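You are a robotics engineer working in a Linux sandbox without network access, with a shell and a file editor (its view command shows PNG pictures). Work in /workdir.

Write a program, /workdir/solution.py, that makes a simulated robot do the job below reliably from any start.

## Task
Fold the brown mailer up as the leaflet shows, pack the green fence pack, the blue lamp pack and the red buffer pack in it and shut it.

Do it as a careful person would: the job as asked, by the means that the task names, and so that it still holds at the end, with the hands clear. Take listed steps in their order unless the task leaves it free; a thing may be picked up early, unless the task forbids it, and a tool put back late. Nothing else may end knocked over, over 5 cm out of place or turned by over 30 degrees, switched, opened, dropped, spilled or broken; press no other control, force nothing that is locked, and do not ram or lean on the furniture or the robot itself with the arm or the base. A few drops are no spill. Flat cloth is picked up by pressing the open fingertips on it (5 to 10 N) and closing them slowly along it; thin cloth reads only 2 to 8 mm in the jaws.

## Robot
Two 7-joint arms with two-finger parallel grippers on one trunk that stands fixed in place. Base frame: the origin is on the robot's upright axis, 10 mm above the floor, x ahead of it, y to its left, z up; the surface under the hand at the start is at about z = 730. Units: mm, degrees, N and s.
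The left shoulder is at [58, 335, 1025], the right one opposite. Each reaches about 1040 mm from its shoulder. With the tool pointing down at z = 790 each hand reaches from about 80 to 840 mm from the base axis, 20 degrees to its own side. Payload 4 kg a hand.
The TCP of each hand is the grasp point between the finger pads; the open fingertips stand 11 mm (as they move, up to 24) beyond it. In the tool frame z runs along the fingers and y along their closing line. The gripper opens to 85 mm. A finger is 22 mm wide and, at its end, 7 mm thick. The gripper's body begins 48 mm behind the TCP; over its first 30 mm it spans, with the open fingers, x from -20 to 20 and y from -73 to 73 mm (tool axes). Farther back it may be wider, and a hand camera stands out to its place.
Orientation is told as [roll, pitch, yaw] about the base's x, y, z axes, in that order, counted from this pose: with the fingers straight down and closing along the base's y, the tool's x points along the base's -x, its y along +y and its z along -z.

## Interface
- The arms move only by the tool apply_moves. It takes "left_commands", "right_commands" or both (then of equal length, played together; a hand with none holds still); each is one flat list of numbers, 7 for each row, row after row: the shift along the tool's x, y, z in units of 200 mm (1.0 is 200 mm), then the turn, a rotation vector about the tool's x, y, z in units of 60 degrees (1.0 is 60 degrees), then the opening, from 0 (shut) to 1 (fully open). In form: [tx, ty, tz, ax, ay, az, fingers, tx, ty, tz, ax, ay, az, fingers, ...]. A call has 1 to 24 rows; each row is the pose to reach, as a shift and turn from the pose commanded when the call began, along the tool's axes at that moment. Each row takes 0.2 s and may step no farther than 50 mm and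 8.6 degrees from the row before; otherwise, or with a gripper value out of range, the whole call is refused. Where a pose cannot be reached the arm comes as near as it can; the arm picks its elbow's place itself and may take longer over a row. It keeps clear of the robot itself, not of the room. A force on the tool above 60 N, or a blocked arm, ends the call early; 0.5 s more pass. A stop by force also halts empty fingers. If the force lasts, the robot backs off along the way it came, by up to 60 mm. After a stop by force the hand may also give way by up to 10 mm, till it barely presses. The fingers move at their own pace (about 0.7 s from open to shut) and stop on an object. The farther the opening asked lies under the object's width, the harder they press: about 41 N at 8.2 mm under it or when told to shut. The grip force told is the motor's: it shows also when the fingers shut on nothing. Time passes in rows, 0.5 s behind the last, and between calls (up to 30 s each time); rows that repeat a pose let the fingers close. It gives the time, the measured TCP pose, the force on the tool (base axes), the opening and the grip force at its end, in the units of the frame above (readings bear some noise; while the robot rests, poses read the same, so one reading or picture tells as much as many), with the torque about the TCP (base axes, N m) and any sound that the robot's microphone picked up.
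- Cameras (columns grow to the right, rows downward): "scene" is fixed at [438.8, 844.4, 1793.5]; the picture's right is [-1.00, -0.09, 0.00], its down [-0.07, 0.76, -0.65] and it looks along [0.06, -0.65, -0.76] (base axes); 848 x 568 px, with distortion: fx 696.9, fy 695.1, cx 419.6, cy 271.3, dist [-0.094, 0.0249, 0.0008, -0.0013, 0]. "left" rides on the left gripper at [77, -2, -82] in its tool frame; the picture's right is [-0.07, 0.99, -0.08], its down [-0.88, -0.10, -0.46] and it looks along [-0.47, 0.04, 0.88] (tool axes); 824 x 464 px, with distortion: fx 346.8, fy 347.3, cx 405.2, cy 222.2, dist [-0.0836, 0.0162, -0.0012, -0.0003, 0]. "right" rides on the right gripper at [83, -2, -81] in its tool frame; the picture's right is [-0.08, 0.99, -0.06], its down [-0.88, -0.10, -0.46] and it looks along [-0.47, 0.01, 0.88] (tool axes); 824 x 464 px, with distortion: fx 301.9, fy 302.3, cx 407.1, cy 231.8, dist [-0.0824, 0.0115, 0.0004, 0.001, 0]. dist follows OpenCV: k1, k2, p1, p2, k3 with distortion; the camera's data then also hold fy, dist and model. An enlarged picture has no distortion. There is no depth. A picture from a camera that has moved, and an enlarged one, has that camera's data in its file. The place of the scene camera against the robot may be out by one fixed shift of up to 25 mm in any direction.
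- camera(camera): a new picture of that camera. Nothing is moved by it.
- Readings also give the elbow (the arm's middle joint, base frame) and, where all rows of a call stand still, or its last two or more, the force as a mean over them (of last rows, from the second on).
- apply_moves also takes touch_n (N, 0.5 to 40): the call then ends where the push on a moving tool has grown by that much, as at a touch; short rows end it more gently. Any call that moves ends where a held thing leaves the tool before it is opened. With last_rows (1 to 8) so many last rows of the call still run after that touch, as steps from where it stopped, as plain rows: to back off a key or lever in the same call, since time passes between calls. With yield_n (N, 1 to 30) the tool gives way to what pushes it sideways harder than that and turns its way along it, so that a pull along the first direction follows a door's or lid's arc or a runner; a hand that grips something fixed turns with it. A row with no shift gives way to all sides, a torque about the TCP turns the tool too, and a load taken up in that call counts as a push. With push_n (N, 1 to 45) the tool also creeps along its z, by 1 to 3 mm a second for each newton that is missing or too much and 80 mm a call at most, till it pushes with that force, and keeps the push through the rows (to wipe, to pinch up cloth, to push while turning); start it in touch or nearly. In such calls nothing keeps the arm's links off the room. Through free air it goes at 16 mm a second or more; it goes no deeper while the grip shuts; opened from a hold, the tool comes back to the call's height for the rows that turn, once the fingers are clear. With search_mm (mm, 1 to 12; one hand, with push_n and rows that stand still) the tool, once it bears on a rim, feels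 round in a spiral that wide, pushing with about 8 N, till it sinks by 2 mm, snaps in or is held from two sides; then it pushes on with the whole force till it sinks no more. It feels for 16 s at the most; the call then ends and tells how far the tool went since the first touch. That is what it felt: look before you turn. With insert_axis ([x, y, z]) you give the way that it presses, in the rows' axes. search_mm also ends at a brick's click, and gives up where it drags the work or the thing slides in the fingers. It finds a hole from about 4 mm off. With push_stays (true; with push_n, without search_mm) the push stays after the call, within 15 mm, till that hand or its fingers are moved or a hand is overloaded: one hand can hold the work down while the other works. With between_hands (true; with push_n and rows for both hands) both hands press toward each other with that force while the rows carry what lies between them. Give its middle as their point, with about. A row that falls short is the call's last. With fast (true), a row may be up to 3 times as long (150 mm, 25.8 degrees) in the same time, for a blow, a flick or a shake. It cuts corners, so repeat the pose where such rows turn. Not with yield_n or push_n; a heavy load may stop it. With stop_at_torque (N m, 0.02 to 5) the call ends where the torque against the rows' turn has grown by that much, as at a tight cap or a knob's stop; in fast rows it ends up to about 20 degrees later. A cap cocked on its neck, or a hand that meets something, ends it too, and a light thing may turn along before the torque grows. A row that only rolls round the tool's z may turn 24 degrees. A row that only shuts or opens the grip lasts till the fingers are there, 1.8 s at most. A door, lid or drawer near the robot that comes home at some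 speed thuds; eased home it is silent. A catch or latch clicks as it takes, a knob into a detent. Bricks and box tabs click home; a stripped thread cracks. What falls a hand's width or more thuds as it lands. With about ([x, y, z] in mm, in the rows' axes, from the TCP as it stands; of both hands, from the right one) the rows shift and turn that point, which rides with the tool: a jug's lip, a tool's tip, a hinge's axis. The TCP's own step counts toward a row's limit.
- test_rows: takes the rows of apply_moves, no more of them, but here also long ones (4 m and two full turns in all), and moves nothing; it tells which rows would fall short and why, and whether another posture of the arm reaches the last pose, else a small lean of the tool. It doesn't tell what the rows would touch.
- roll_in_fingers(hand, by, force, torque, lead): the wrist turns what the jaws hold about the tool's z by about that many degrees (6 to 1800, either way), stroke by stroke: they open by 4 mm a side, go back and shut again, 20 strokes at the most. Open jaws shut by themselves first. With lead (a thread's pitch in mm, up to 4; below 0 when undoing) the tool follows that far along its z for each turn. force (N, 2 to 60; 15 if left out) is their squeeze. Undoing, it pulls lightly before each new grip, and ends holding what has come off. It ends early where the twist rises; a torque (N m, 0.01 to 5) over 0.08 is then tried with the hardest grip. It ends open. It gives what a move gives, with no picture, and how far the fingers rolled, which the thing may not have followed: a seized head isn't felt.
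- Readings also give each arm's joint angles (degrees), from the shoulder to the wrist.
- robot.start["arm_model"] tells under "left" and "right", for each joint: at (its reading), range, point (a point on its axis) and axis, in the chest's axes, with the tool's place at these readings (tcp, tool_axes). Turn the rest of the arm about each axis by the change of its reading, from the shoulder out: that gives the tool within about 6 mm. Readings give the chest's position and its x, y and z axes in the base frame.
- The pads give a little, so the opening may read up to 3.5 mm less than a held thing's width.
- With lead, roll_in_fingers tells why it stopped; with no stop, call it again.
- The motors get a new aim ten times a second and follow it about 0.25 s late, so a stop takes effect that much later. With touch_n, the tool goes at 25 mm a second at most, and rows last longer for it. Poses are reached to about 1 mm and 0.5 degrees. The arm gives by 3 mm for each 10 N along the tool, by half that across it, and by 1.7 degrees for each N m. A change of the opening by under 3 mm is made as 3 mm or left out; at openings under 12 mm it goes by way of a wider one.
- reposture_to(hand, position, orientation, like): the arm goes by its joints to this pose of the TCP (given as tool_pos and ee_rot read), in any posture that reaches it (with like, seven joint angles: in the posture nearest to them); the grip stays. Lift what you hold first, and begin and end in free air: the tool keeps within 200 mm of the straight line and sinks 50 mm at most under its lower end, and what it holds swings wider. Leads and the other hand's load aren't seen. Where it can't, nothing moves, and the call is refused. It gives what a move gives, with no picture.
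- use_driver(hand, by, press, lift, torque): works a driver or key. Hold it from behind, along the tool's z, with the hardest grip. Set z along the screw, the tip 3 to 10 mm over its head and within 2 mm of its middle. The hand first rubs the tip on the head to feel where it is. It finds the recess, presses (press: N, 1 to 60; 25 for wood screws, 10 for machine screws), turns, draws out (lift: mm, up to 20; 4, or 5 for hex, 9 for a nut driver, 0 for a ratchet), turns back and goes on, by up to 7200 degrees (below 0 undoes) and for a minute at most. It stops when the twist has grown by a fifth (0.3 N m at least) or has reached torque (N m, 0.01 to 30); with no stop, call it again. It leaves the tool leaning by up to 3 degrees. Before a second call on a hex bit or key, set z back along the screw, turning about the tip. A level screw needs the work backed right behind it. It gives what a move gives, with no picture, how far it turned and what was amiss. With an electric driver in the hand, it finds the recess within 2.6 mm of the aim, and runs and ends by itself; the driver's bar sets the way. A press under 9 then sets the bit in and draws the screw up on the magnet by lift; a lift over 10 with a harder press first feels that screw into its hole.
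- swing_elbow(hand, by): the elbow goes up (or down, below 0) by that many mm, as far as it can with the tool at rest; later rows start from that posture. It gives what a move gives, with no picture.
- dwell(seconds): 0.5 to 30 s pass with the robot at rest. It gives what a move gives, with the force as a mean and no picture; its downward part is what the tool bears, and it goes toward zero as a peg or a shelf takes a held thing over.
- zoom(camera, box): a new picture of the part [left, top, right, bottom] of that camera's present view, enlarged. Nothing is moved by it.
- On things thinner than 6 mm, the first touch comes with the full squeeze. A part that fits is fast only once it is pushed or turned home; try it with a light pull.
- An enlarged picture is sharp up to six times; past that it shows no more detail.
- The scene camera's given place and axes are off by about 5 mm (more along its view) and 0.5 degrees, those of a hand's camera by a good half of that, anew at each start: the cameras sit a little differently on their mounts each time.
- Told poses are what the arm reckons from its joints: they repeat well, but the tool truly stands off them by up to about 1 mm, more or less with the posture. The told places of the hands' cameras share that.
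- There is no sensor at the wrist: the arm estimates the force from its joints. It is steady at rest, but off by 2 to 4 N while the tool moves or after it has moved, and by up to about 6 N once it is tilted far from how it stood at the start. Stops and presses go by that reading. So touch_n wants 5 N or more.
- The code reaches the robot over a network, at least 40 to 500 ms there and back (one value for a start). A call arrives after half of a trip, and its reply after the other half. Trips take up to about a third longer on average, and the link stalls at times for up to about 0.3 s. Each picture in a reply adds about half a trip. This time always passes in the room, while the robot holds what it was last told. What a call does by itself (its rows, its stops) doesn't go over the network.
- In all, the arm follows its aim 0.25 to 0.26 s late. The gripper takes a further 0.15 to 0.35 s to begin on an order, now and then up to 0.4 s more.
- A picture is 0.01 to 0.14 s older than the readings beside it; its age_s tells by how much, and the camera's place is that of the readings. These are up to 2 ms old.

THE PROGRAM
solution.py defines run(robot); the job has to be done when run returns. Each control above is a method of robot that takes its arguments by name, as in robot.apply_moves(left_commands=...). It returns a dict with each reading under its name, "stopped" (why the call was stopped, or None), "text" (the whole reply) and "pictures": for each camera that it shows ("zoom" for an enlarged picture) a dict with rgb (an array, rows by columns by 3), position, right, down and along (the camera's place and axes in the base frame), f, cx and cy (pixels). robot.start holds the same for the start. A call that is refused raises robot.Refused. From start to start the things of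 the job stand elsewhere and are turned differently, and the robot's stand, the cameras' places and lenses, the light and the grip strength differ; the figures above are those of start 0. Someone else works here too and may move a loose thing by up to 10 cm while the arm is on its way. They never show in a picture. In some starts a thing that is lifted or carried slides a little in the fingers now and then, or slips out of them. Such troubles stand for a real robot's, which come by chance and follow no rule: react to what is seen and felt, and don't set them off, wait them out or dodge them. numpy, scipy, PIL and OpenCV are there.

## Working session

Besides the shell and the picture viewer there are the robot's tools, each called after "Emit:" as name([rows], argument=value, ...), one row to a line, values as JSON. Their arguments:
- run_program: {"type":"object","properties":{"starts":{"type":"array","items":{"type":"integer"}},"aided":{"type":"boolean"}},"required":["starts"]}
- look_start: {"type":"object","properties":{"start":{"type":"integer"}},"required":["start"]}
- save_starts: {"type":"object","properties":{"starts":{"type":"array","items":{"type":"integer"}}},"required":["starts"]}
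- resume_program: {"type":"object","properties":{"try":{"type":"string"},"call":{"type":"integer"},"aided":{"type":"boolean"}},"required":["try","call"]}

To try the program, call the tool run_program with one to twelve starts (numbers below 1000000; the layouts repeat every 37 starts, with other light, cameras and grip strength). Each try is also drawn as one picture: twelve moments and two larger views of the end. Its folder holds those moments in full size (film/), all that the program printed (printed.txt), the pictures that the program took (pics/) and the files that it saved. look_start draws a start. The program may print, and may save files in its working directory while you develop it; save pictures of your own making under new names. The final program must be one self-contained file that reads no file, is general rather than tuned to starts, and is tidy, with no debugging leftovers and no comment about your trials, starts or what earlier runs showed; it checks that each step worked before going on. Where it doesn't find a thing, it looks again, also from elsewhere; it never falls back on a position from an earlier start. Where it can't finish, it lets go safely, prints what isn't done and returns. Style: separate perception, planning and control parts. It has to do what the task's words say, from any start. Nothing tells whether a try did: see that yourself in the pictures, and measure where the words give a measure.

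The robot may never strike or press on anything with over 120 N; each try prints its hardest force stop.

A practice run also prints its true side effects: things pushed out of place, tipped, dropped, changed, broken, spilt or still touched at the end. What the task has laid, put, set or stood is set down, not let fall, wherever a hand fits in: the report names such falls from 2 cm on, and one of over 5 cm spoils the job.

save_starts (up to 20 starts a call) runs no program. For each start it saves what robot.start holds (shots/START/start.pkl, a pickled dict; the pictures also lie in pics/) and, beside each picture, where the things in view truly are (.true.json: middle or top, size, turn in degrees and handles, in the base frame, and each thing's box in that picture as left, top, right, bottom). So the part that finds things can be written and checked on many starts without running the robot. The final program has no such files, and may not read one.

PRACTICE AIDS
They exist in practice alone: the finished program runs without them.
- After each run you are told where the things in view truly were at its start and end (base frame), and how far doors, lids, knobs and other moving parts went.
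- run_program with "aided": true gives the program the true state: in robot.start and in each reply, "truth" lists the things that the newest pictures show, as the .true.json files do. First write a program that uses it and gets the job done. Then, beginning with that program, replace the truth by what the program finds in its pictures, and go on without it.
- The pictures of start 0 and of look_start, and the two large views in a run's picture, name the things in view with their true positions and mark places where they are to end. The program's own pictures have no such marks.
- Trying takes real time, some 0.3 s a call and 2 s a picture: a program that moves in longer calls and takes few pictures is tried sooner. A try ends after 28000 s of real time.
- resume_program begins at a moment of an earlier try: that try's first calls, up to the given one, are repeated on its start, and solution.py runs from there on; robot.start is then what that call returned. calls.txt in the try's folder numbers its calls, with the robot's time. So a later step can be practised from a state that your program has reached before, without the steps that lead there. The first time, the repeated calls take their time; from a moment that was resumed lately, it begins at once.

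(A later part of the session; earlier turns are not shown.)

View /workdir/tmp/all.png

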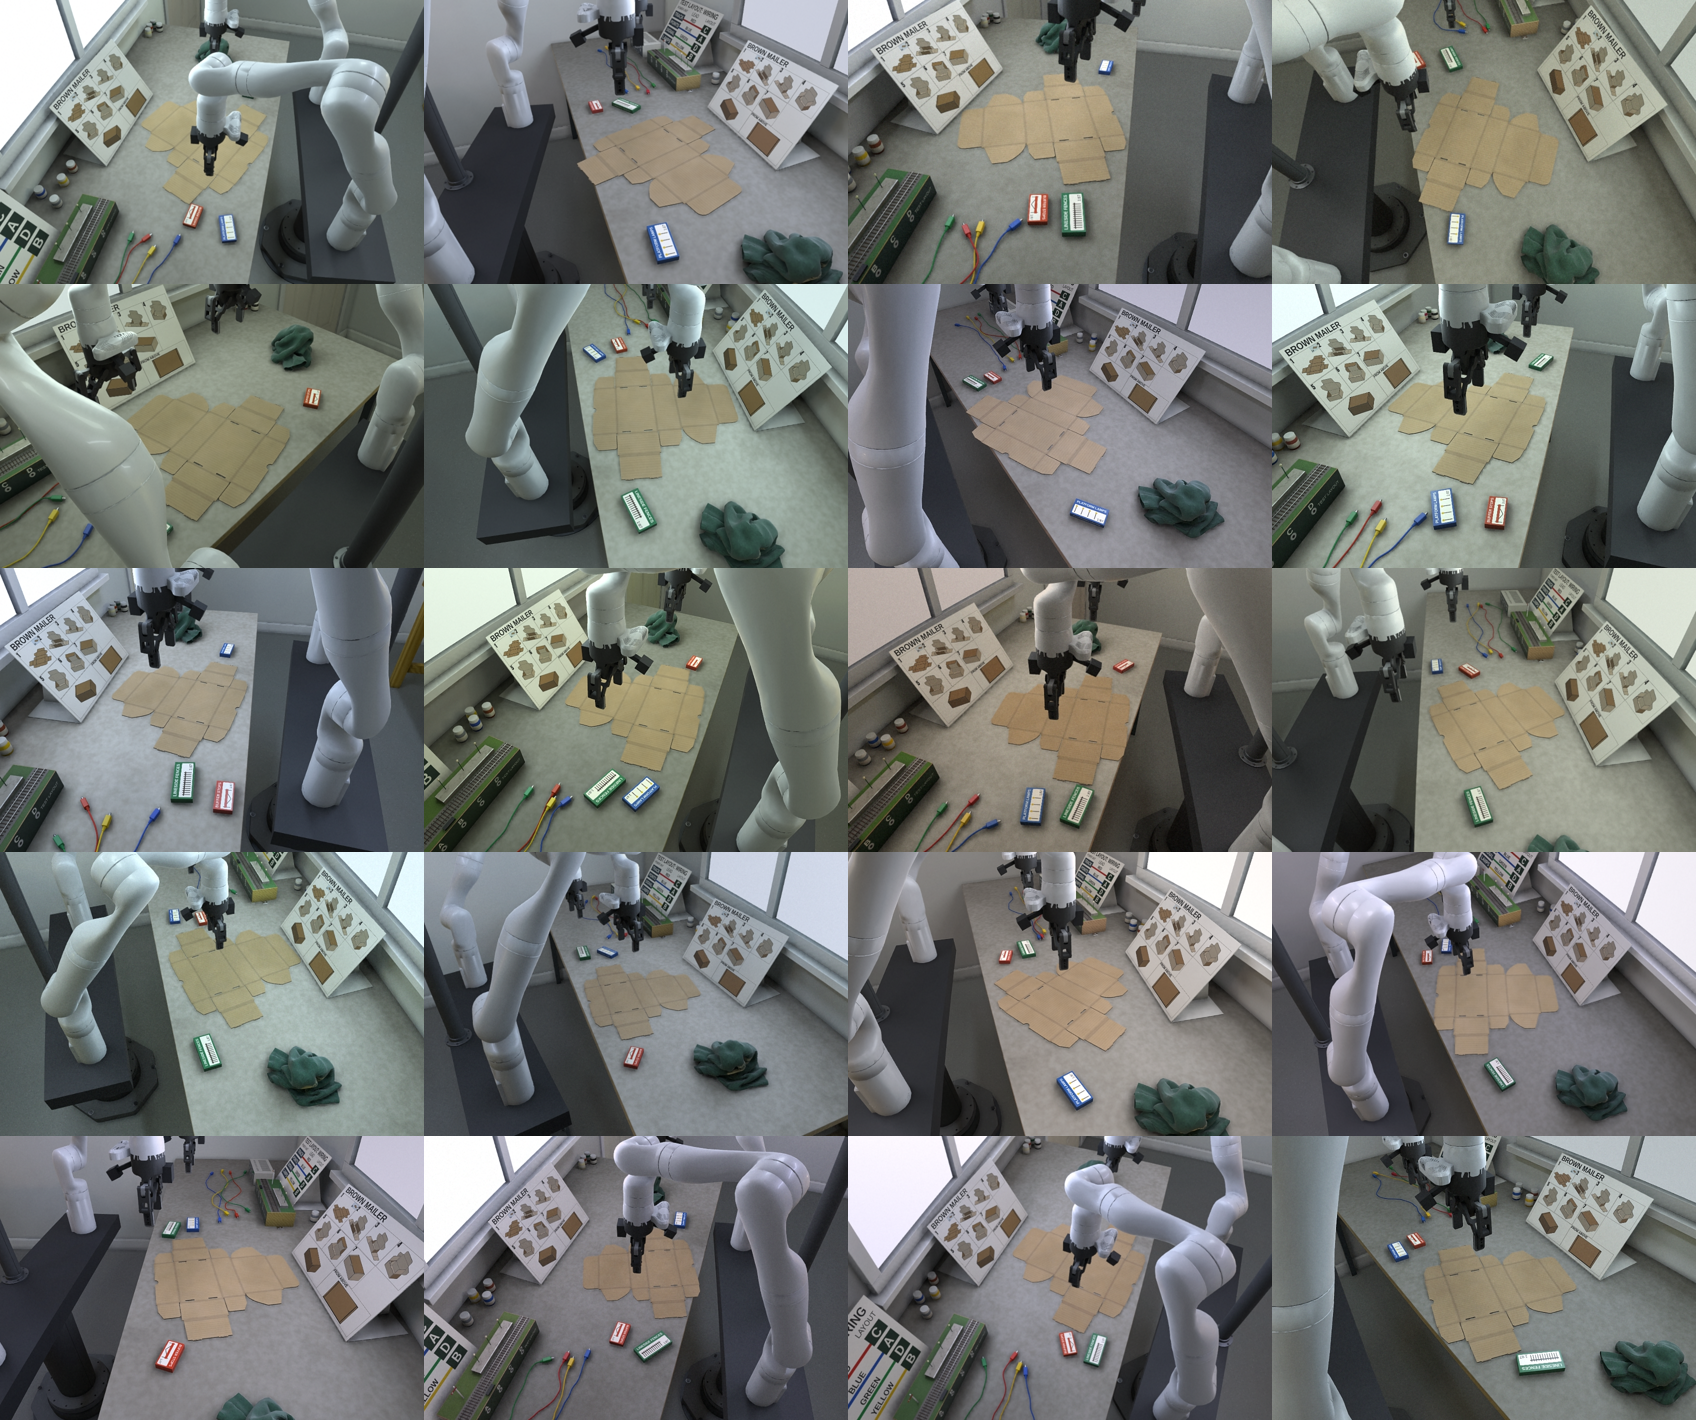

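```bash
cd /workdir && cat > solution.py <<'E'
import numpy as np, pickle
from PIL import Image
def run(robot):
    for i,b in enumerate([[20,50,290,260],[40,110,140,180],[85,85,185,155],[125,60,225,130],[70,140,170,210],[120,120,220,190],[140,150,290,250],[220,140,560,380]]):
        r=robot.zoom(camera='scene',box=b)
E
python3 -c "
import json
for i in [2,3,5,8,14]:
    T={}
    for c in ['scene','left','right']:
        for t in json.load(open(f'/workdir/shots/{i}/pics/000_{c}.true.json'))['things']: T[t['name']]=t
    import numpy as np
    m=T['brown mailer']; a=np.radians(m['yaw']); R=np.array([[np.cos(a),np.sin(a)],[-np.sin(a),np.cos(a)]]); c=np.array(m['centre'][:2])
    f=lambda p:np.round(R@(np.array(p[:2])-c)).astype(int).tolist()
    print(i,m['size'],T['brown mailer inside']['size'])
    for n,t in sorted(T.items()):
        if 'pivot' in t: print('  ',n[13:],'c',f(t['centre']),'p',f(t['pivot']),'h',[f(h) for h in t.get('handles',[])],t['shut_open'],t['now'])
"
```

```text
2 [225.0, 133.0, 3.0] [180.0, 106.0]
   front wall c [0, -106] p [0, -67] h [] [90.0, 0.0] 0.0
   left back ear c [-141, 103] p [-110, 106] h [[-164, 98]] [90.0, 0.0] 0.0
   left front ear c [-139, -105] p [-108, -108] h [[-161, -101]] [90.0, 0.0] -0.0
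   left inner wall c [-238, -2] p [-198, -2] h [[-268, -2]] [90.0, 0.0] 0.0
   left lid wing c [-133, 209] p [-103, 208] h [[-165, 222]] [90.0, 0.0] 0.0
   left outer wall c [-153, -2] p [-113, -1] h [] [90.0, 0.0] 0.0
   left wall top c [-196, -1] p [-191, -1] h [] [90.0, 0.0] 0.0
   right front ear c [140, -104] p [109, -106] h [[163, -99]] [90.0, 0.0] -0.0
   right outer wall c [151, 1] p [111, 1] h [] [90.0, 0.0] 0.0
   right wall top c [194, 1] p [190, 2] h [] [90.0, 0.0] 0.0
3 [215.0, 121.0, 3.0] [170.0, 94.0]
   left front ear c [-131, -96] p [-104, -98] h [[-153, -92]] [90.0, 0.0] -0.0
   left inner wall c [-224, 0] p [-188, -1] h [[-253, 0]] [90.0, 0.0] 0.0
   left outer wall c [-145, 0] p [-107, 0] h [] [90.0, 0.0] -0.0
   left wall top c [-185, 0] p [-181, 0] h [] [90.0, 0.0] 0.0
   right front ear c [130, -96] p [104, -98] h [[153, -92]] [90.0, 0.0] -0.0
   right inner wall c [224, -1] p [188, -1] h [[252, -1]] [90.0, 0.0] 0.0
   right outer wall c [145, 0] p [107, 0] h [] [90.0, 0.0] -0.0
   right wall top c [184, -1] p [181, 0] h [] [90.0, 0.0] 0.0
5 [214.0, 132.0, 3.0] [170.0, 106.0]
   back wall c [1, 106] p [0, 66] h [] [90.0, 0.0] -0.0
   left inner wall c [-234, 2] p [-194, 1] h [[-266, 2]] [90.0, 0.0] 0.0
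   left outer wall c [-148, 1] p [-107, 1] h [] [90.0, 0.0] 0.0
   left wall top c [-191, 1] p [-188, 2] h [] [90.0, 0.0] 0.0
   right back ear c [134, 104] p [104, 106] h [[158, 99]] [90.0, 0.0] 0.0
   right inner wall c [234, -2] p [194, -2] h [[266, -2]] [90.0, 0.0] 0.0
   right lid wing c [128, 211] p [97, 208] h [[161, 223]] [90.0, 0.0] 0.0
   right outer wall c [148, -1] p [107, -1] h [] [90.0, 0.0] 0.0
   right wall top c [191, -1] p [188, -2] h [] [90.0, 0.0] 0.0
8 [216.0, 124.0, 3.0] [172.0, 97.0]
   back wall c [-1, 95] p [-1, 62] h [] [90.0, 0.0] -0.0
   left inner wall c [-214, -1] p [-181, -1] h [[-239, -2]] [90.0, 0.0] 0.0
   left outer wall c [-142, -1] p [-108, 0] h [] [90.0, 0.0] 0.0
   left wall top c [-178, -2] p [-174, -1] h [] [90.0, 0.0] 0.0
   lid c [-2, 189] p [0, 129] h [] [90.0, 0.0] -0.0
   right back ear c [132, 95] p [104, 96] h [[154, 93]] [90.0, 0.0] 0.0
   right front ear c [133, -93] p [105, -94] h [[155, -89]] [90.0, 0.0] -0.0
   right inner wall c [214, 2] p [182, 2] h [[239, 2]] [90.0, 0.0] 0.0
   right lid wing c [120, 190] p [96, 188] h [[145, 202]] [90.0, 0.0] 0.0
   right outer wall c [142, 2] p [108, 1] h [] [90.0, 0.0] 0.0
   right wall top c [179, 2] p [175, 1] h [] [90.0, 0.0] 0.0
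14 [200.0, 123.0, 3.0] [156.0, 96.0]
   front wall c [0, -95] p [0, -61] h [] [90.0, 0.0] 0.0
   left back ear c [-125, 94] p [-96, 96] h [[-146, 92]] [90.0, 0.0] 0.0
   left inner wall c [-208, 0] p [-174, 0] h [[-233, 0]] [90.0, 0.0] 0.0
   left lid wing c [-114, 190] p [-89, 188] h [[-140, 202]] [90.0, 0.0] 0.0
   right back ear c [125, 95] p [96, 96] h [[146, 91]] [90.0, 0.0] 0.0
   right front ear c [125, -94] p [97, -96] h [[147, -91]] [90.0, 0.0] -0.0
   right inner wall c [208, 1] p [175, 1] h [[233, 1]] [90.0, 0.0] 0.0
   right outer wall c [134, 0] p [101, 1] h [] [90.0, 0.0] 0.0
   right wall top c [172, 1] p [168, 1] h [] [90.0, 0.0] 0.0
```

Emit:
run_program(starts=[2])

```text
start 2: the program ran to its end; ended at 2 s after 8 calls; force stops 0; side effects: none; picture: runs/003_start2/film.png
truly, at the start (base frame, mm): brown mailer middle [591.0, -9.0, 739.0], turned -62.0 degrees; green fence pack middle [460.0, 345.0, 747.0], turned -69.0 degrees; brown mailer inside top [595.0, -6.0, 741.0], turned -62.0 degrees; blue lamp pack middle [565.0, -351.0, 746.0], turned 95.0 degrees; red buffer pack middle [542.0, 359.0, 745.0], turned 111.0 degrees; brown mailer left inner wall middle [478.0, 200.0, 739.0], turned to 0.0 degrees (shut 90.0, open 0.0); brown mailer left wall top middle [498.0, 163.0, 739.0], turned to 0.0 degrees (shut 90.0, open 0.0); brown mailer front wall middle [498.0, -59.0, 739.0], turned to 0.0 degrees (shut 90.0, open 0.0); brown mailer left outer wall middle [518.0, 125.0, 739.0], turned to 0.0 degrees (shut 90.0, open 0.0); brown mailer right front ear middle [565.0, -181.0, 739.0], turned to -0.0 degrees (shut 90.0, open 0.0); brown mailer left back ear middle [616.0, 164.0, 739.0], turned to 0.0 degrees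 (shut 90.0, open 0.0); brown mailer left front ear middle [433.0, 64.0, 739.0], turned to -0.0 degrees (shut 90.0, open 0.0); blue plug middle [575.0, 417.0, 744.0], turned 108.0 degrees; brown mailer right outer wall middle [663.0, -142.0, 739.0], turned to 0.0 degrees (shut 90.0, open 0.0); brown mailer left lid wing middle [713.0, 207.0, 739.0], turned to 0.0 degrees (shut 90.0, open 0.0); brown mailer right wall top middle [683.0, -180.0, 739.0], turned to 0.0 degrees (shut 90.0, open 0.0)
truly, at the end (base frame, mm): brown mailer middle [591.0, -9.0, 739.0], turned -62.0 degrees; green fence pack middle [460.0, 345.0, 747.0], turned -69.0 degrees; brown mailer inside top [595.0, -6.0, 741.0], turned -62.0 degrees; blue lamp pack middle [565.0, -351.0, 746.0], turned 95.0 degrees; red buffer pack middle [542.0, 359.0, 745.0], turned 111.0 degrees; brown mailer left inner wall middle [478.0, 200.0, 739.0], turned to 0.0 degrees (shut 90.0, open 0.0); brown mailer left wall top middle [498.0, 163.0, 739.0], turned to 0.0 degrees (shut 90.0, open 0.0); brown mailer front wall middle [498.0, -59.0, 739.0], turned to 0.0 degrees (shut 90.0, open 0.0); brown mailer left outer wall middle [518.0, 125.0, 739.0], turned to 0.0 degrees (shut 90.0, open 0.0); brown mailer right front ear middle [565.0, -181.0, 739.0], turned to -0.0 degrees (shut 90.0, open 0.0); brown mailer left back ear middle [616.0, 164.0, 739.0], turned to 0.0 degrees (shut 90.0, open 0.0); brown mailer left front ear middle [433.0, 64.0, 739.0], turned to -0.0 degrees (shut 90.0, open 0.0); blue plug middle [575.0, 417.0, 744.0], turned 108.0 degrees; brown mailer right outer wall middle [663.0, -142.0, 739.0], turned to 0.0 degrees (shut 90.0, open 0.0); brown mailer left lid wing middle [713.0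, 207.0, 739.0], turned to 0.0 degrees (shut 90.0, open 0.0); brown mailer right wall top middle [683.0, -180.0, 739.0], turned to 0.0 degrees (shut 90.0, open 0.0)
truly, parts that move: brown mailer left inner wall turns from 90 (shut) to 0 (open) degrees: 0 at the start, 0 to 0 on the way, 0 at the end; brown mailer left wall top turns from 90 (shut) to 0 (open) degrees: 0 at the start, 0 to 0 on the way, 0 at the end; brown mailer front wall turns from 90 (shut) to 0 (open) degrees: 0 at the start, 0 to 0 on the way, 0 at the end; brown mailer left outer wall turns from 90 (shut) to 0 (open) degrees: 0 at the start, 0 to 0 on the way, 0 at the end; brown mailer right front ear turns from 90 (shut) to 0 (open) degrees: -0 at the start, -0 to -0 on the way, -0 at the end; brown mailer left back ear turns from 90 (shut) to 0 (open) degrees: 0 at the start, 0 to 0 on the way, 0 at the end; brown mailer left front ear turns from 90 (shut) to 0 (open) degrees: -0 at the start, -0 to -0 on the way, -0 at the end; brown mailer right outer wall turns from 90 (shut) to 0 (open) degrees: 0 at the start, 0 to 0 on the way, 0 at the end
```

```bash
cd /workdir && cat > tmp/leaf.py <<'E'
import cv2, json, numpy as np
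d='runs/003_start2/pics/'
def cam(n):
    j=json.load(open(d+n+'.json')); K=np.array([[j['f'],0,j['cx']],[0,j.get('fy',j['f']),j['cy']],[0,0,1]]); R=np.array([j['right'],j['down'],j['along']]); return K@R, cv2.imread(d+n+'.png'), j
P0,I0,j=cam('001_zoom'); print(j, I0.shape)
cv2.imwrite('tmp/a.png',I0)
E
python3 tmp/leaf.py
```

```text
{'position': [314.3, 773.3, 1402.7], 'right': [-0.9454, -0.3258, 0.0], 'down': [-0.2118, 0.6147, -0.7598], 'along': [0.2475, -0.7183, -0.6502], 'f': 1706.4, 'cx': 1198.5, 'cy': 613.1, 'age_s': 0.12} (572, 848, 3)
```

View /workdir/tmp/a.png

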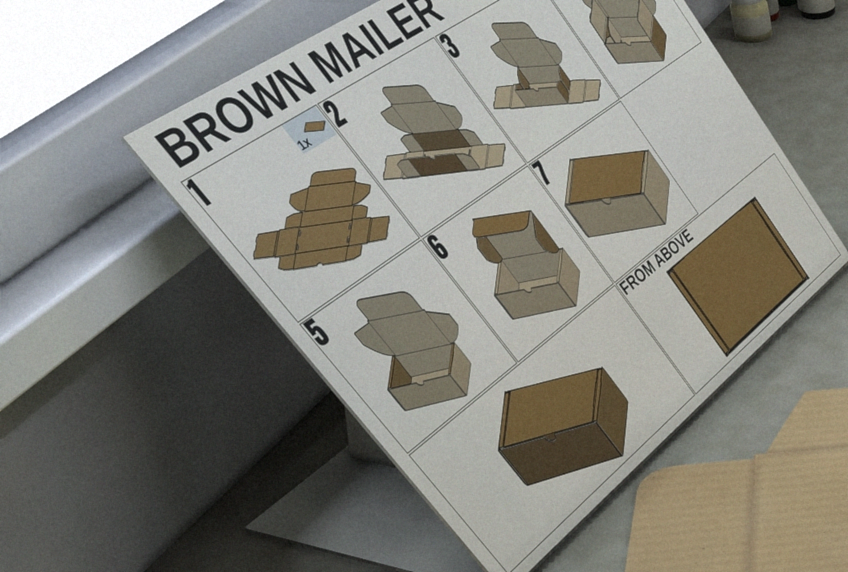

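View /workdir/runs/003_start2/pics/008_zoom.png

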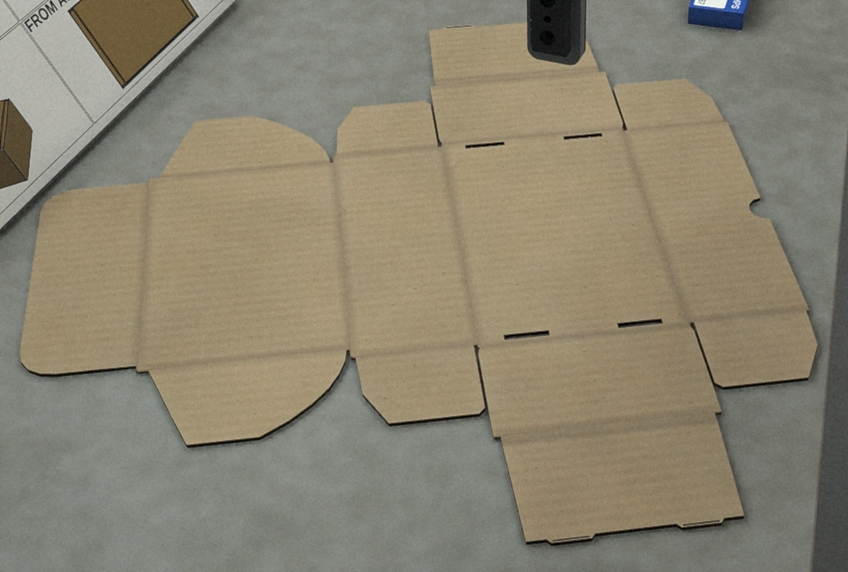

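```bash
cd /workdir && cat >> tmp/leaf.py <<'E'
src=np.float32([[181,181],[409,453],[617,287],[438,38]])
dst=np.float32([[50,50],[50,1050],[950,1050],[950,50]])
H=cv2.getPerspectiveTransform(src,dst)
out=cv2.warpPerspective(I0,H,(1900,1600))
for k in range(2,8):
    P,I,_=cam(f'00{k}_zoom')
    M=H@P0@np.linalg.inv(P)
    w=cv2.warpPerspective(I,M,(1900,1600)); m=cv2.warpPerspective(np.ones(I.shape[:2],np.uint8),M,(1900,1600),flags=cv2.INTER_NEAREST)>0
    out[m]=w[m]
cv2.imwrite('tmp/a.png',out)
E
python3 tmp/leaf.py
```

```text
{'position': [314.3, 773.3, 1402.7], 'right': [-0.9454, -0.3258, 0.0], 'down': [-0.2118, 0.6147, -0.7598], 'along': [0.2475, -0.7183, -0.6502], 'f': 1706.4, 'cx': 1198.5, 'cy': 613.1, 'age_s': 0.12} (572, 848, 3)
```

View /workdir/tmp/a.png

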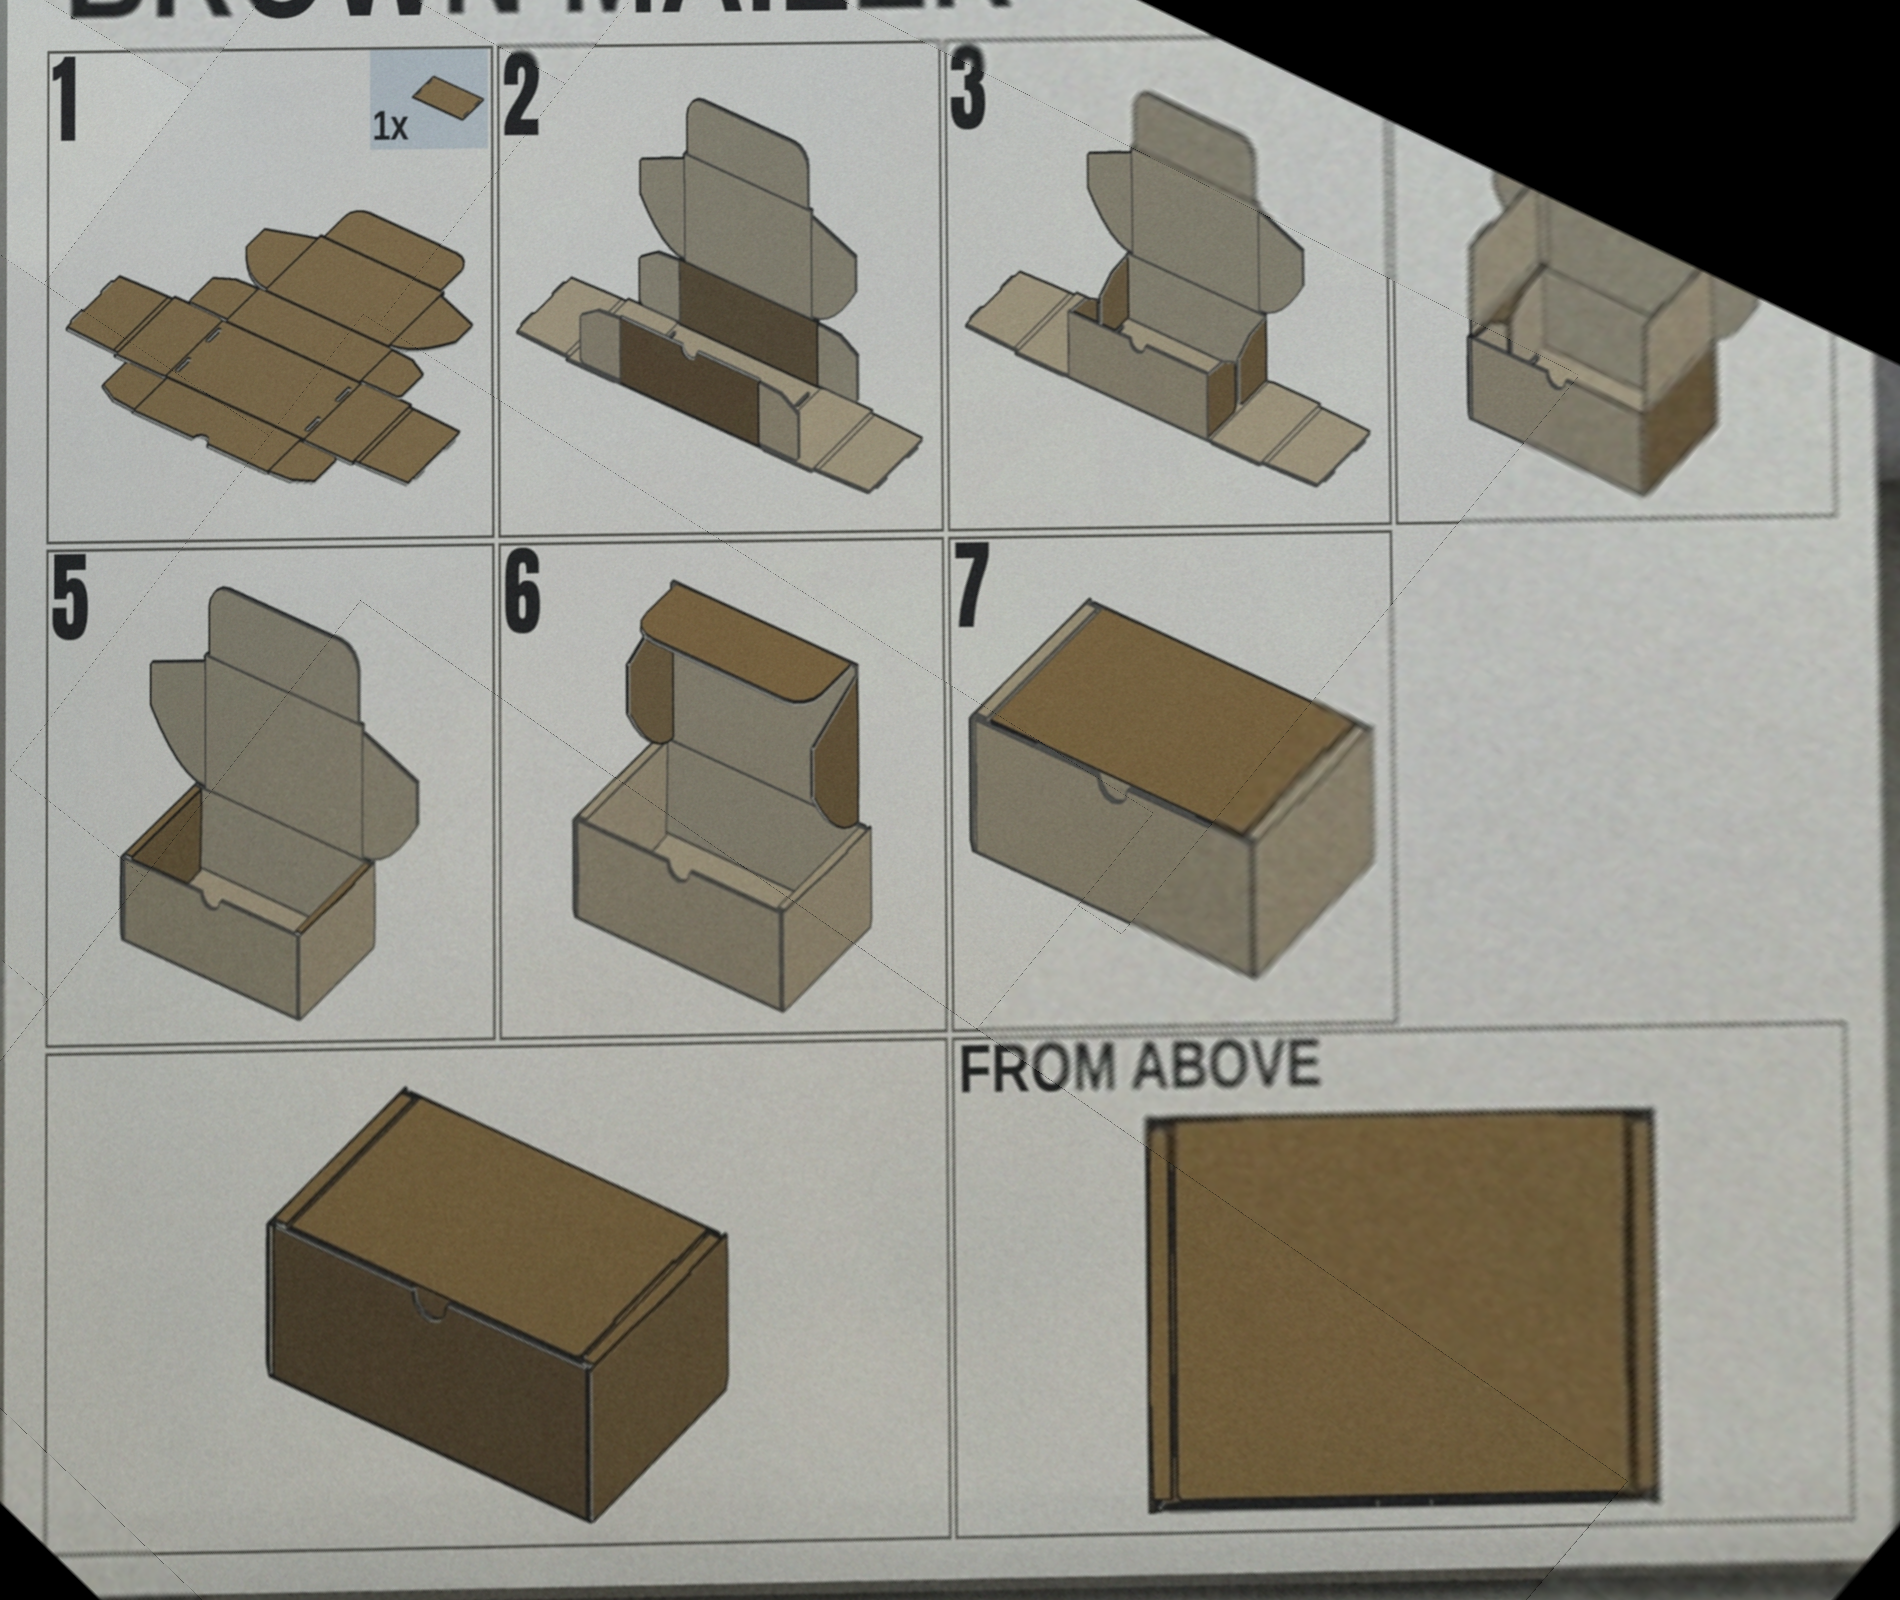

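```bash
cd /workdir && pip list 2>/dev/null | head -40; mkdir -p dev && cat > dev/lib0.py <<'E'
import numpy as np, cv2
from scipy.spatial.transform import Rotation as Rot
DOWN=np.diag([-1.,1.,-1.])
HANDS=('left','right')
def unit(v):
    v=np.asarray(v,float); return v/np.linalg.norm(v)
def rot(axis,deg): return Rot.from_rotvec(unit(axis)*np.radians(deg)).as_matrix()
def rz(d): return rot([0,0,1],d)
class Arms:
    def __init__(s,robot):
        s.r=robot; s.last=robot.start; s.cmd={}; s.n=0; s.T={}
        if 'left_tool_pos' not in s.last: s.last=robot.dwell(seconds=0.5); s.n+=1
        for h in HANDS:
            p,R=s.meas(h); w=s.last[h+'_width']; s.cmd[h]=(p,R,0 if w<4 else min(85,w))
    def meas(s,h):
        return np.array(s.last[h+'_tool_pos'],float), Rot.from_euler('xyz',s.last[h+'_ee_rot'],degrees=True).as_matrix()@DOWN
    def force(s,h): return np.array(s.last[h+'_ft_force'])
    def move(s,paths,step=45,turn=8,**kw):
        n=max(len(v) for v in paths.values()); rows={h:[] for h in paths}; cur={h:s.cmd[h] for h in paths}
        for i in range(n):
            nxt={h:paths[h][min(i,len(paths[h])-1)] for h in paths}; k=1; rv={}
            for h in paths:
                rv[h]=Rot.from_matrix(cur[h][1].T@nxt[h][1]).as_rotvec()
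                k=max(k,int(np.ceil(np.linalg.norm(nxt[h][0]-cur[h][0])/step)),int(np.ceil(np.degrees(np.linalg.norm(rv[h]))/turn)))
            for h in paths:
                for j in range(1,k+1):
                    rows[h].append((cur[h][0]+(nxt[h][0]-cur[h][0])*j/k,cur[h][1]@Rot.from_rotvec(rv[h]*j/k).as_matrix(),nxt[h][2]))
            cur=nxt
        N=len(next(iter(rows.values())))
        for a in range(0,N,24):
            args={}
            for h in paths:
                p0,R0,_=s.cmd[h]; f=[]
                for p,R,g in rows[h][a:a+24]:
                    f+=list(R0.T@(p-p0)/200)+list(np.degrees(Rot.from_matrix(R0.T@R).as_rotvec())/60)+[min(1,g/85)]
                args[h+'_commands']=[float(x) for x in f]
            s.last=s.r.apply_moves(**args,**kw); s.n+=1
            for h in paths: s.cmd[h]=rows[h][min(a+23,N-1)]
            if s.last['stopped']:
                print('  stop',s.n,s.last['stopped'])
                for h in paths: s.cmd[h]=(*s.meas(h),s.cmd[h][2])
                return False
        return True
    def sync(s,h): s.cmd[h]=(*s.meas(h),s.cmd[h][2])
    def rep(s,h,p,R,like=None):
        kw={} if like is None else dict(like=like)
        s.last=s.r.reposture_to(hand=h,position=[float(x) for x in p],orientation=[float(x) for x in Rot.from_matrix(R@DOWN).as_euler('xyz',degrees=True)],**kw); s.n+=1
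        s.cmd[h]=(np.array(p,float),R,s.cmd[h][2])
    def cam(s,c):
        r=s.r.camera(camera=c); s.n+=1; s.tr(r); return r['pictures'][c]
    def tr(s,r):
        s.new={t['name']:t for t in r.get('truth',[])}; s.T.update(s.new)
    def zoom(s,c,box):
        r=s.r.zoom(camera=c,box=[int(x) for x in box]); s.n+=1; s.tr(r); return r['pictures']['zoom']
def project(pic,P):
    P=np.asarray(P,float)-pic['position']; z=P@np.array(pic['along']); x=P@np.array(pic['right'])/z; y=P@np.array(pic['down'])/z
    k1,k2,p1,p2,k3=pic.get('dist') or [0]*5; r2=x*x+y*y; k=1+r2*(k1+r2*(k2+r2*k3))
    return np.stack([pic['cx']+pic['f']*(x*k+2*p1*x*y+p2*(r2+2*x*x)),pic['cy']+pic.get('fy',pic['f'])*(y*k+p1*(r2+2*y*y)+2*p2*x*y)],-1)
def zbox(pic,P,half):
    c=project(pic,P); d=(np.asarray(P)-pic['position'])@np.array(pic['along']); h,w=pic['rgb'].shape[:2]
    a=min(half*pic['f']/d,w/2); b=a*h/w; x=np.clip(c[0],a,w-a); y=np.clip(c[1],b,h-b)
    return [x-a,y-b,x+a,y+b]
np.set_printoptions(precision=1,suppress=True,linewidth=200)
E
cat > dev/e.py <<'E'
def run(robot):
    A=Arms(robot); sc=robot.start['pictures']['scene']; print({k:v for k,v in sc.items() if k!='rgb'})
    for h in HANDS:
        p,R=A.meas(h); print(h,R.T@(robot.start['pictures'][h]['position']-p))
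    p=np.array([560,130,900.])
    d=unit(p+[0,-60,60]-sc['position'])
    z=unit(np.array([0,0,-1.])-d*(-d[2])); y=-d; x=np.cross(y,z)
    R=np.stack([x,y,z],1)
    A.move({'right':[(np.array([400,-450,1050.]),DOWN,85)]})
    A.move({'left':[(p,R,85)]}); print(A.last['text'],A.last.keys(),A.last['pictures'].keys(), len(A.last['truth']))
    A.zoom('scene',zbox(sc,p-z*90,210)); print(A.meas('left'))
    A.move({'left':[(p,R@rz(-90),85)]})
    A.zoom('scene',zbox(sc,p-z*90,210)); print(A.meas('left'))
    A.move({'left':[(p,R@rz(-90),0)]})
    A.zoom('scene',zbox(sc,p-z*90,210)); print(A.last['text'])
    A.zoom('scene',zbox(sc,p-z*30,100))
    import pickle; pickle.dump((p,R),open('pose.pkl','wb'))
E
cat dev/lib0.py dev/e.py > solution.py
```

```text
(no output)
```

Emit:
run_program(starts=[2], aided=true)

```text
start 2: the program crashed; ended at 5 s after 2 calls; force stops 0; side effects: none; picture: runs/004_start2/film.png
truly, at the start (base frame, mm): brown mailer middle [591.0, -9.0, 739.0], turned -62.0 degrees; green fence pack middle [460.0, 345.0, 747.0], turned -69.0 degrees; brown mailer inside top [595.0, -6.0, 741.0], turned -62.0 degrees; blue lamp pack middle [565.0, -351.0, 746.0], turned 95.0 degrees; red buffer pack middle [542.0, 359.0, 745.0], turned 111.0 degrees; brown mailer left inner wall middle [478.0, 200.0, 739.0], turned to 0.0 degrees (shut 90.0, open 0.0); brown mailer left wall top middle [498.0, 163.0, 739.0], turned to 0.0 degrees (shut 90.0, open 0.0); brown mailer front wall middle [498.0, -59.0, 739.0], turned to 0.0 degrees (shut 90.0, open 0.0); brown mailer left outer wall middle [518.0, 125.0, 739.0], turned to 0.0 degrees (shut 90.0, open 0.0); brown mailer right front ear middle [565.0, -181.0, 739.0], turned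 to -0.0 degrees (shut 90.0, open 0.0); brown mailer left back ear middle [616.0, 164.0, 739.0], turned to 0.0 degrees (shut 90.0, open 0.0); brown mailer left front ear middle [433.0, 64.0, 739.0], turned to -0.0 degrees (shut 90.0, open 0.0); blue plug middle [575.0, 417.0, 744.0], turned 108.0 degrees; brown mailer right outer wall middle [663.0, -142.0, 739.0], turned to 0.0 degrees (shut 90.0, open 0.0); brown mailer left lid wing middle [713.0, 207.0, 739.0], turned to 0.0 degrees (shut 90.0, open 0.0); brown mailer right wall top middle [683.0, -180.0, 739.0], turned to 0.0 degrees (shut 90.0, open 0.0)
truly, at the end (base frame, mm): brown mailer middle [591.0, -9.0, 739.0], turned -62.0 degrees; green fence pack middle [460.0, 345.0, 747.0], turned -69.0 degrees; brown mailer inside top [595.0, -6.0, 741.0], turned -62.0 degrees; blue lamp pack middle [565.0, -351.0, 746.0], turned 95.0 degrees; red buffer pack middle [542.0, 359.0, 745.0], turned 111.0 degrees; brown mailer left outer wall middle [518.0, 125.0, 739.0], turned to 0.0 degrees (shut 90.0, open 0.0); brown mailer left back ear middle [616.0, 164.0, 739.0], turned to 0.0 degrees (shut 90.0, open 0.0); brown mailer left wall top middle [498.0, 163.0, 739.0], turned to 0.0 degrees (shut 90.0, open 0.0); brown mailer left inner wall middle [478.0, 200.0, 739.0], turned to 0.0 degrees (shut 90.0, open 0.0); brown mailer left front ear middle [433.0, 64.0, 739.0], turned to -0.0 degrees (shut 90.0, open 0.0); brown mailer back wall middle [684.0, 42.0, 739.0], turned to -0.0 degrees (shut 90.0, open 0.0); brown mailer left lid wing middle [713.0, 207.0, 739.0], turned to 0.0 degrees (shut 90.0, open 0.0); brown mailer front wall middle [498.0, -59.0, 739.0], turned to 0.0 degrees (shut 90.0, open 0.0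); brown mailer lid middle [776.0, 92.0, 739.0], turned to 0.0 degrees (shut 90.0, open 0.0); brown mailer right back ear middle [749.0, -81.0, 739.0], turned to 0.0 degrees (shut 90.0, open 0.0); blue plug middle [575.0, 417.0, 744.0], turned 108.0 degrees
truly, parts that move: brown mailer left inner wall turns from 90 (shut) to 0 (open) degrees: 0 at the start, 0 to 0 on the way, 0 at the end; brown mailer left wall top turns from 90 (shut) to 0 (open) degrees: 0 at the start, 0 to 0 on the way, 0 at the end; brown mailer front wall turns from 90 (shut) to 0 (open) degrees: 0 at the start, 0 to 0 on the way, 0 at the end; brown mailer left outer wall turns from 90 (shut) to 0 (open) degrees: 0 at the start, 0 to 0 on the way, 0 at the end; brown mailer right front ear turns from 90 (shut) to 0 (open) degrees: -0 at the start, -0 to -0 on the way, -0 at the end; brown mailer left back ear turns from 90 (shut) to 0 (open) degrees: 0 at the start, 0 to 0 on the way, 0 at the end; brown mailer left front ear turns from 90 (shut) to 0 (open) degrees: -0 at the start, -0 to -0 on the way, -0 at the end; brown mailer right outer wall turns from 90 (shut) to 0 (open) degrees: 0 at the start, 0 to 0 on the way, 0 at the end
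{'position': array([ 314.3,  773.3, 1402.7]), 'right': array([-0.9, -0.3,  0. ]), 'down': array([-0.2,  0.6, -0.8]), 'along': array([ 0.2, -0.7, -0.7]), 'f': 670.9, 'cx': 445.0, 'cy': 276.1, 'fy': 670.8, 'dist': array([-0.1,  0. ,  0. ,  0. ,  0. ]), 'model': 'radial', 'age_s': 0.124}
left [ 78.8  -3.3 -85. ]
right [ 77.3  -3.8 -82.8]
t: 4.9
left_tool_pos: [560.1, 129.8, 900.5]
left_ee_rot: [30.9, -0.1, 19.3]
left_ft_force: [2.3, 0.5, 0.8]
left_ft_torque: [-0.14, 0.16, 0.26]
left_width: 85.2
left_grip_force: 0.1
left_joint angles: [18.8, 62.5, -41.3, 48.4, 48.2, 107.6, 112.3]
left_elbow: [414.1, 217.0, 1223.2]
right_tool_pos: [399.7, -449.3, 1049.7]
right_ee_rot: [-0.2, 0.0, 0.1]
right_ft_force: [-0.8, -0.4, -1.3]
right_ft_torque: [0.14, -0.33, 0.21]
right_width: 85.2
right_grip_force: 0.0
right_joint angles: [-74.0, 22.3, -75.6, 96.0, 22.2, 79.1, 175.2]
right_elbow: [93.0, -481.0, 1415.9]
left joints allow a turn about the tool's z of: [70.0, -330.0]
chest position: [-0.2, 0.2, 1024.9]
chest axes: [[1.0, -0.0001, 0.0001], [0.0001, 1.0, 0.0], [-0.0001, 0.0, 1.0]] dict_keys(['stopped', 'text', 't', 'left_tool_pos', 'left_ee_rot', 'left_ft_force', 'left_ft_torque', 'left_width', 'left_grip_force', 'left_joint angles', 'left_elbow', 'right_tool_pos', 'right_ee_rot', 'right_ft_force', 'right_ft_torque', 'right_width', 'right_grip_force', 'right_joint angles', 'right_elbow', "left joints allow a turn about the tool's z of", 'chest position', 'chest axes', 'truth', 'pictures']) dict_keys([]) 16
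Traceback (most recent call last):
  File "solution.py", line 74, in run
    A.zoom('scene',zbox(sc,p-z*90,210)); print(A.meas('left'))
                   ~~~~^^^^^^^^^^^^^^^
  File "solution.py", line 60, in zbox
    c=project(pic,P); d=(np.asarray(P)-pic['position'])@np.array(pic['along']); h,w=pic['rgb'].shape[:2]
  File "solution.py", line 57, in project
    k1,k2,p1,p2,k3=pic.get('dist') or [0]*5; r2=x*x+y*y; k=1+r2*(k1+r2*(k2+r2*k3))
                   ^^^^^^^^^^^^^^^^^^^^^^^^
ValueError: The truth value of an array with more than one element is ambiguous. Use a.any() or a.all()
```

```bash
cd /workdir && sed -i "s/pic.get('dist') or \[0\]\*5/pic.get('dist',[0]*5)/" dev/lib0.py && sed -i "s/; print(A.last\['text'\].*$//; s/; print({k:v.*$//" dev/e.py && cat dev/lib0.py dev/e.py > solution.py; python3 -c "import matplotlib" ; python3 -c "import mujoco"; which gcc g++ cc; python3 -V
```

```text
Python 3.13.15Traceback (most recent call last):
  File "<string>", line 1, in <module>
    import matplotlib
ModuleNotFoundError: No module named 'matplotlib'
which: no gcc in (/usr/local/sbin:/usr/local/bin:/usr/sbin:/usr/bin:/sbin:/bin)
which: no g++ in (/usr/local/sbin:/usr/local/bin:/usr/sbin:/usr/bin:/sbin:/bin)
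which: no cc in (/usr/local/sbin:/usr/local/bin:/usr/sbin:/usr/bin:/sbin:/bin)
```

Emit:
run_program(starts=[2], aided=true)

```text
start 2: the program ran to its end; ended at 11 s after 8 calls; force stops 0; side effects: none; picture: runs/005_start2/film.png
truly, at the start (base frame, mm): brown mailer middle [591.0, -9.0, 739.0], turned -62.0 degrees; green fence pack middle [460.0, 345.0, 747.0], turned -69.0 degrees; brown mailer inside top [595.0, -6.0, 741.0], turned -62.0 degrees; blue lamp pack middle [565.0, -351.0, 746.0], turned 95.0 degrees; red buffer pack middle [542.0, 359.0, 745.0], turned 111.0 degrees; brown mailer left inner wall middle [478.0, 200.0, 739.0], turned to 0.0 degrees (shut 90.0, open 0.0); brown mailer left wall top middle [498.0, 163.0, 739.0], turned to 0.0 degrees (shut 90.0, open 0.0); brown mailer front wall middle [498.0, -59.0, 739.0], turned to 0.0 degrees (shut 90.0, open 0.0); brown mailer left outer wall middle [518.0, 125.0, 739.0], turned to 0.0 degrees (shut 90.0, open 0.0); brown mailer right front ear middle [565.0, -181.0, 739.0], turned to -0.0 degrees (shut 90.0, open 0.0); brown mailer left back ear middle [616.0, 164.0, 739.0], turned to 0.0 degrees (shut 90.0, open 0.0); brown mailer left front ear middle [433.0, 64.0, 739.0], turned to -0.0 degrees (shut 90.0, open 0.0); blue plug middle [575.0, 417.0, 744.0], turned 108.0 degrees; brown mailer right outer wall middle [663.0, -142.0, 739.0], turned to 0.0 degrees (shut 90.0, open 0.0); brown mailer left lid wing middle [713.0, 207.0, 739.0], turned to 0.0 degrees (shut 90.0, open 0.0); brown mailer right wall top middle [683.0, -180.0, 739.0], turned to 0.0 degrees (shut 90.0, open 0.0)
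truly, at the end (base frame, mm): brown mailer middle [591.0, -9.0, 739.0], turned -62.0 degrees; green fence pack middle [460.0, 345.0, 747.0], turned -69.0 degrees; brown mailer inside top [595.0, -6.0, 741.0], turned -62.0 degrees; blue lamp pack middle [565.0, -351.0, 746.0], turned 95.0 degrees; red buffer pack middle [542.0, 359.0, 745.0], turned 111.0 degrees; brown mailer left outer wall middle [518.0, 125.0, 739.0], turned to 0.0 degrees (shut 90.0, open 0.0); brown mailer left back ear middle [616.0, 164.0, 739.0], turned to 0.0 degrees (shut 90.0, open 0.0); brown mailer left wall top middle [498.0, 163.0, 739.0], turned to 0.0 degrees (shut 90.0, open 0.0); brown mailer left inner wall middle [478.0, 200.0, 739.0], turned to 0.0 degrees (shut 90.0, open 0.0); brown mailer left front ear middle [433.0, 64.0, 739.0], turned to -0.0 degrees (shut 90.0, open 0.0); brown mailer back wall middle [684.0, 42.0, 739.0], turned to -0.0 degrees (shut 90.0, open 0.0); brown mailer left lid wing middle [713.0, 207.0, 739.0], turned to 0.0 degrees (shut 90.0, open 0.0); brown mailer front wall middle [498.0, -59.0, 739.0], turned to 0.0 degrees (shut 90.0, open 0.0); brown mailer lid middle [776.0, 92.0, 739.0], turned to 0.0 degrees (shut 90.0, open 0.0); blue plug middle [575.0, 417.0, 744.0], turned 108.0 degrees; brown mailer right back ear middle [749.0, -81.0, 739.0], turned to 0.0 degrees (shut 90.0, open 0.0)
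truly, parts that move: brown mailer left inner wall turns from 90 (shut) to 0 (open) degrees: 0 at the start, 0 to 0 on the way, 0 at the end; brown mailer left wall top turns from 90 (shut) to 0 (open) degrees: 0 at the start, 0 to 0 on the way, 0 at the end; brown mailer front wall turns from 90 (shut) to 0 (open) degrees: 0 at the start, 0 to 0 on the way, 0 at the end; brown mailer left outer wall turns from 90 (shut) to 0 (open) degrees: 0 at the start, 0 to 0 on the way, 0 at the end; brown mailer right front ear turns from 90 (shut) to 0 (open) degrees: -0 at the start, -0 to -0 on the way, -0 at the end; brown mailer left back ear turns from 90 (shut) to 0 (open) degrees: 0 at the start, 0 to 0 on the way, 0 at the end; brown mailer left front ear turns from 90 (shut) to 0 (open) degrees: -0 at the start, -0 to -0 on the way, -0 at the end; brown mailer right outer wall turns from 90 (shut) to 0 (open) degrees: 0 at the start, 0 to 0 on the way, 0 at the end
left [ 78.8  -3.3 -85. ]
right [ 77.3  -3.8 -82.8]
(array([560.1, 129.8, 900.5]), array([[-0.9, -0.3, -0.2],
       [-0.3,  0.8,  0.5],
       [-0. ,  0.5, -0.9]]))
(array([560.2, 130.2, 900.1]), array([[ 0.3, -0.9, -0.2],
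       [-0.8, -0.3,  0.5],
       [-0.5, -0. , -0.9]]))
```

```bash
cd /workdir && cat > dev/m.py <<'E'
#!/usr/bin/env python3
"""montage: m.py [run|-] cols width pattern..."""
import sys,glob,os
from PIL import Image, ImageDraw
run=sys.argv[1]; runs=sorted(glob.glob('/workdir/runs/*'),key=lambda s:int(os.path.basename(s).split('_')[0]))
d=runs[-1] if run=='-' else [r for r in runs if os.path.basename(r).startswith(run)][-1]
cols=int(sys.argv[2]); w=int(sys.argv[3]); fs=[]
for p in sys.argv[4:]:
    if p.startswith('film'): fs+=sorted(glob.glob(f'{d}/film/*.png'))
    elif p[0]=='-': fs+=[f for f in sorted(glob.glob(f'{d}/pics/*.png'))][int(p):]
    elif p[0]=='/': fs+=sorted(glob.glob(f'{d}{p}*.png'))
    else: fs+=sorted(glob.glob(f'{d}/pics/*{p}*.png'))
ims=[Image.open(f).convert('RGB') for f in fs]; ims=[i.resize((w,i.height*w//i.width),Image.LANCZOS) for i in ims]; h=max(i.height for i in ims)
W=Image.new('RGB',(w*min(cols,len(ims)),h*((len(ims)+cols-1)//cols)))
for k,(i,f) in enumerate(zip(ims,fs)):
    ImageDraw.Draw(i).text((3,3),os.path.basename(f)[:-4],fill=(255,255,0)); W.paste(i,(k%cols*w,k//cols*h))
W.save('/workdir/tmp/a.png'); print(d,len(fs))
E
chmod +x dev/m.py; dev/m.py - 2 800 zoom
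```

```text
/workdir/runs/005_start2 4
```

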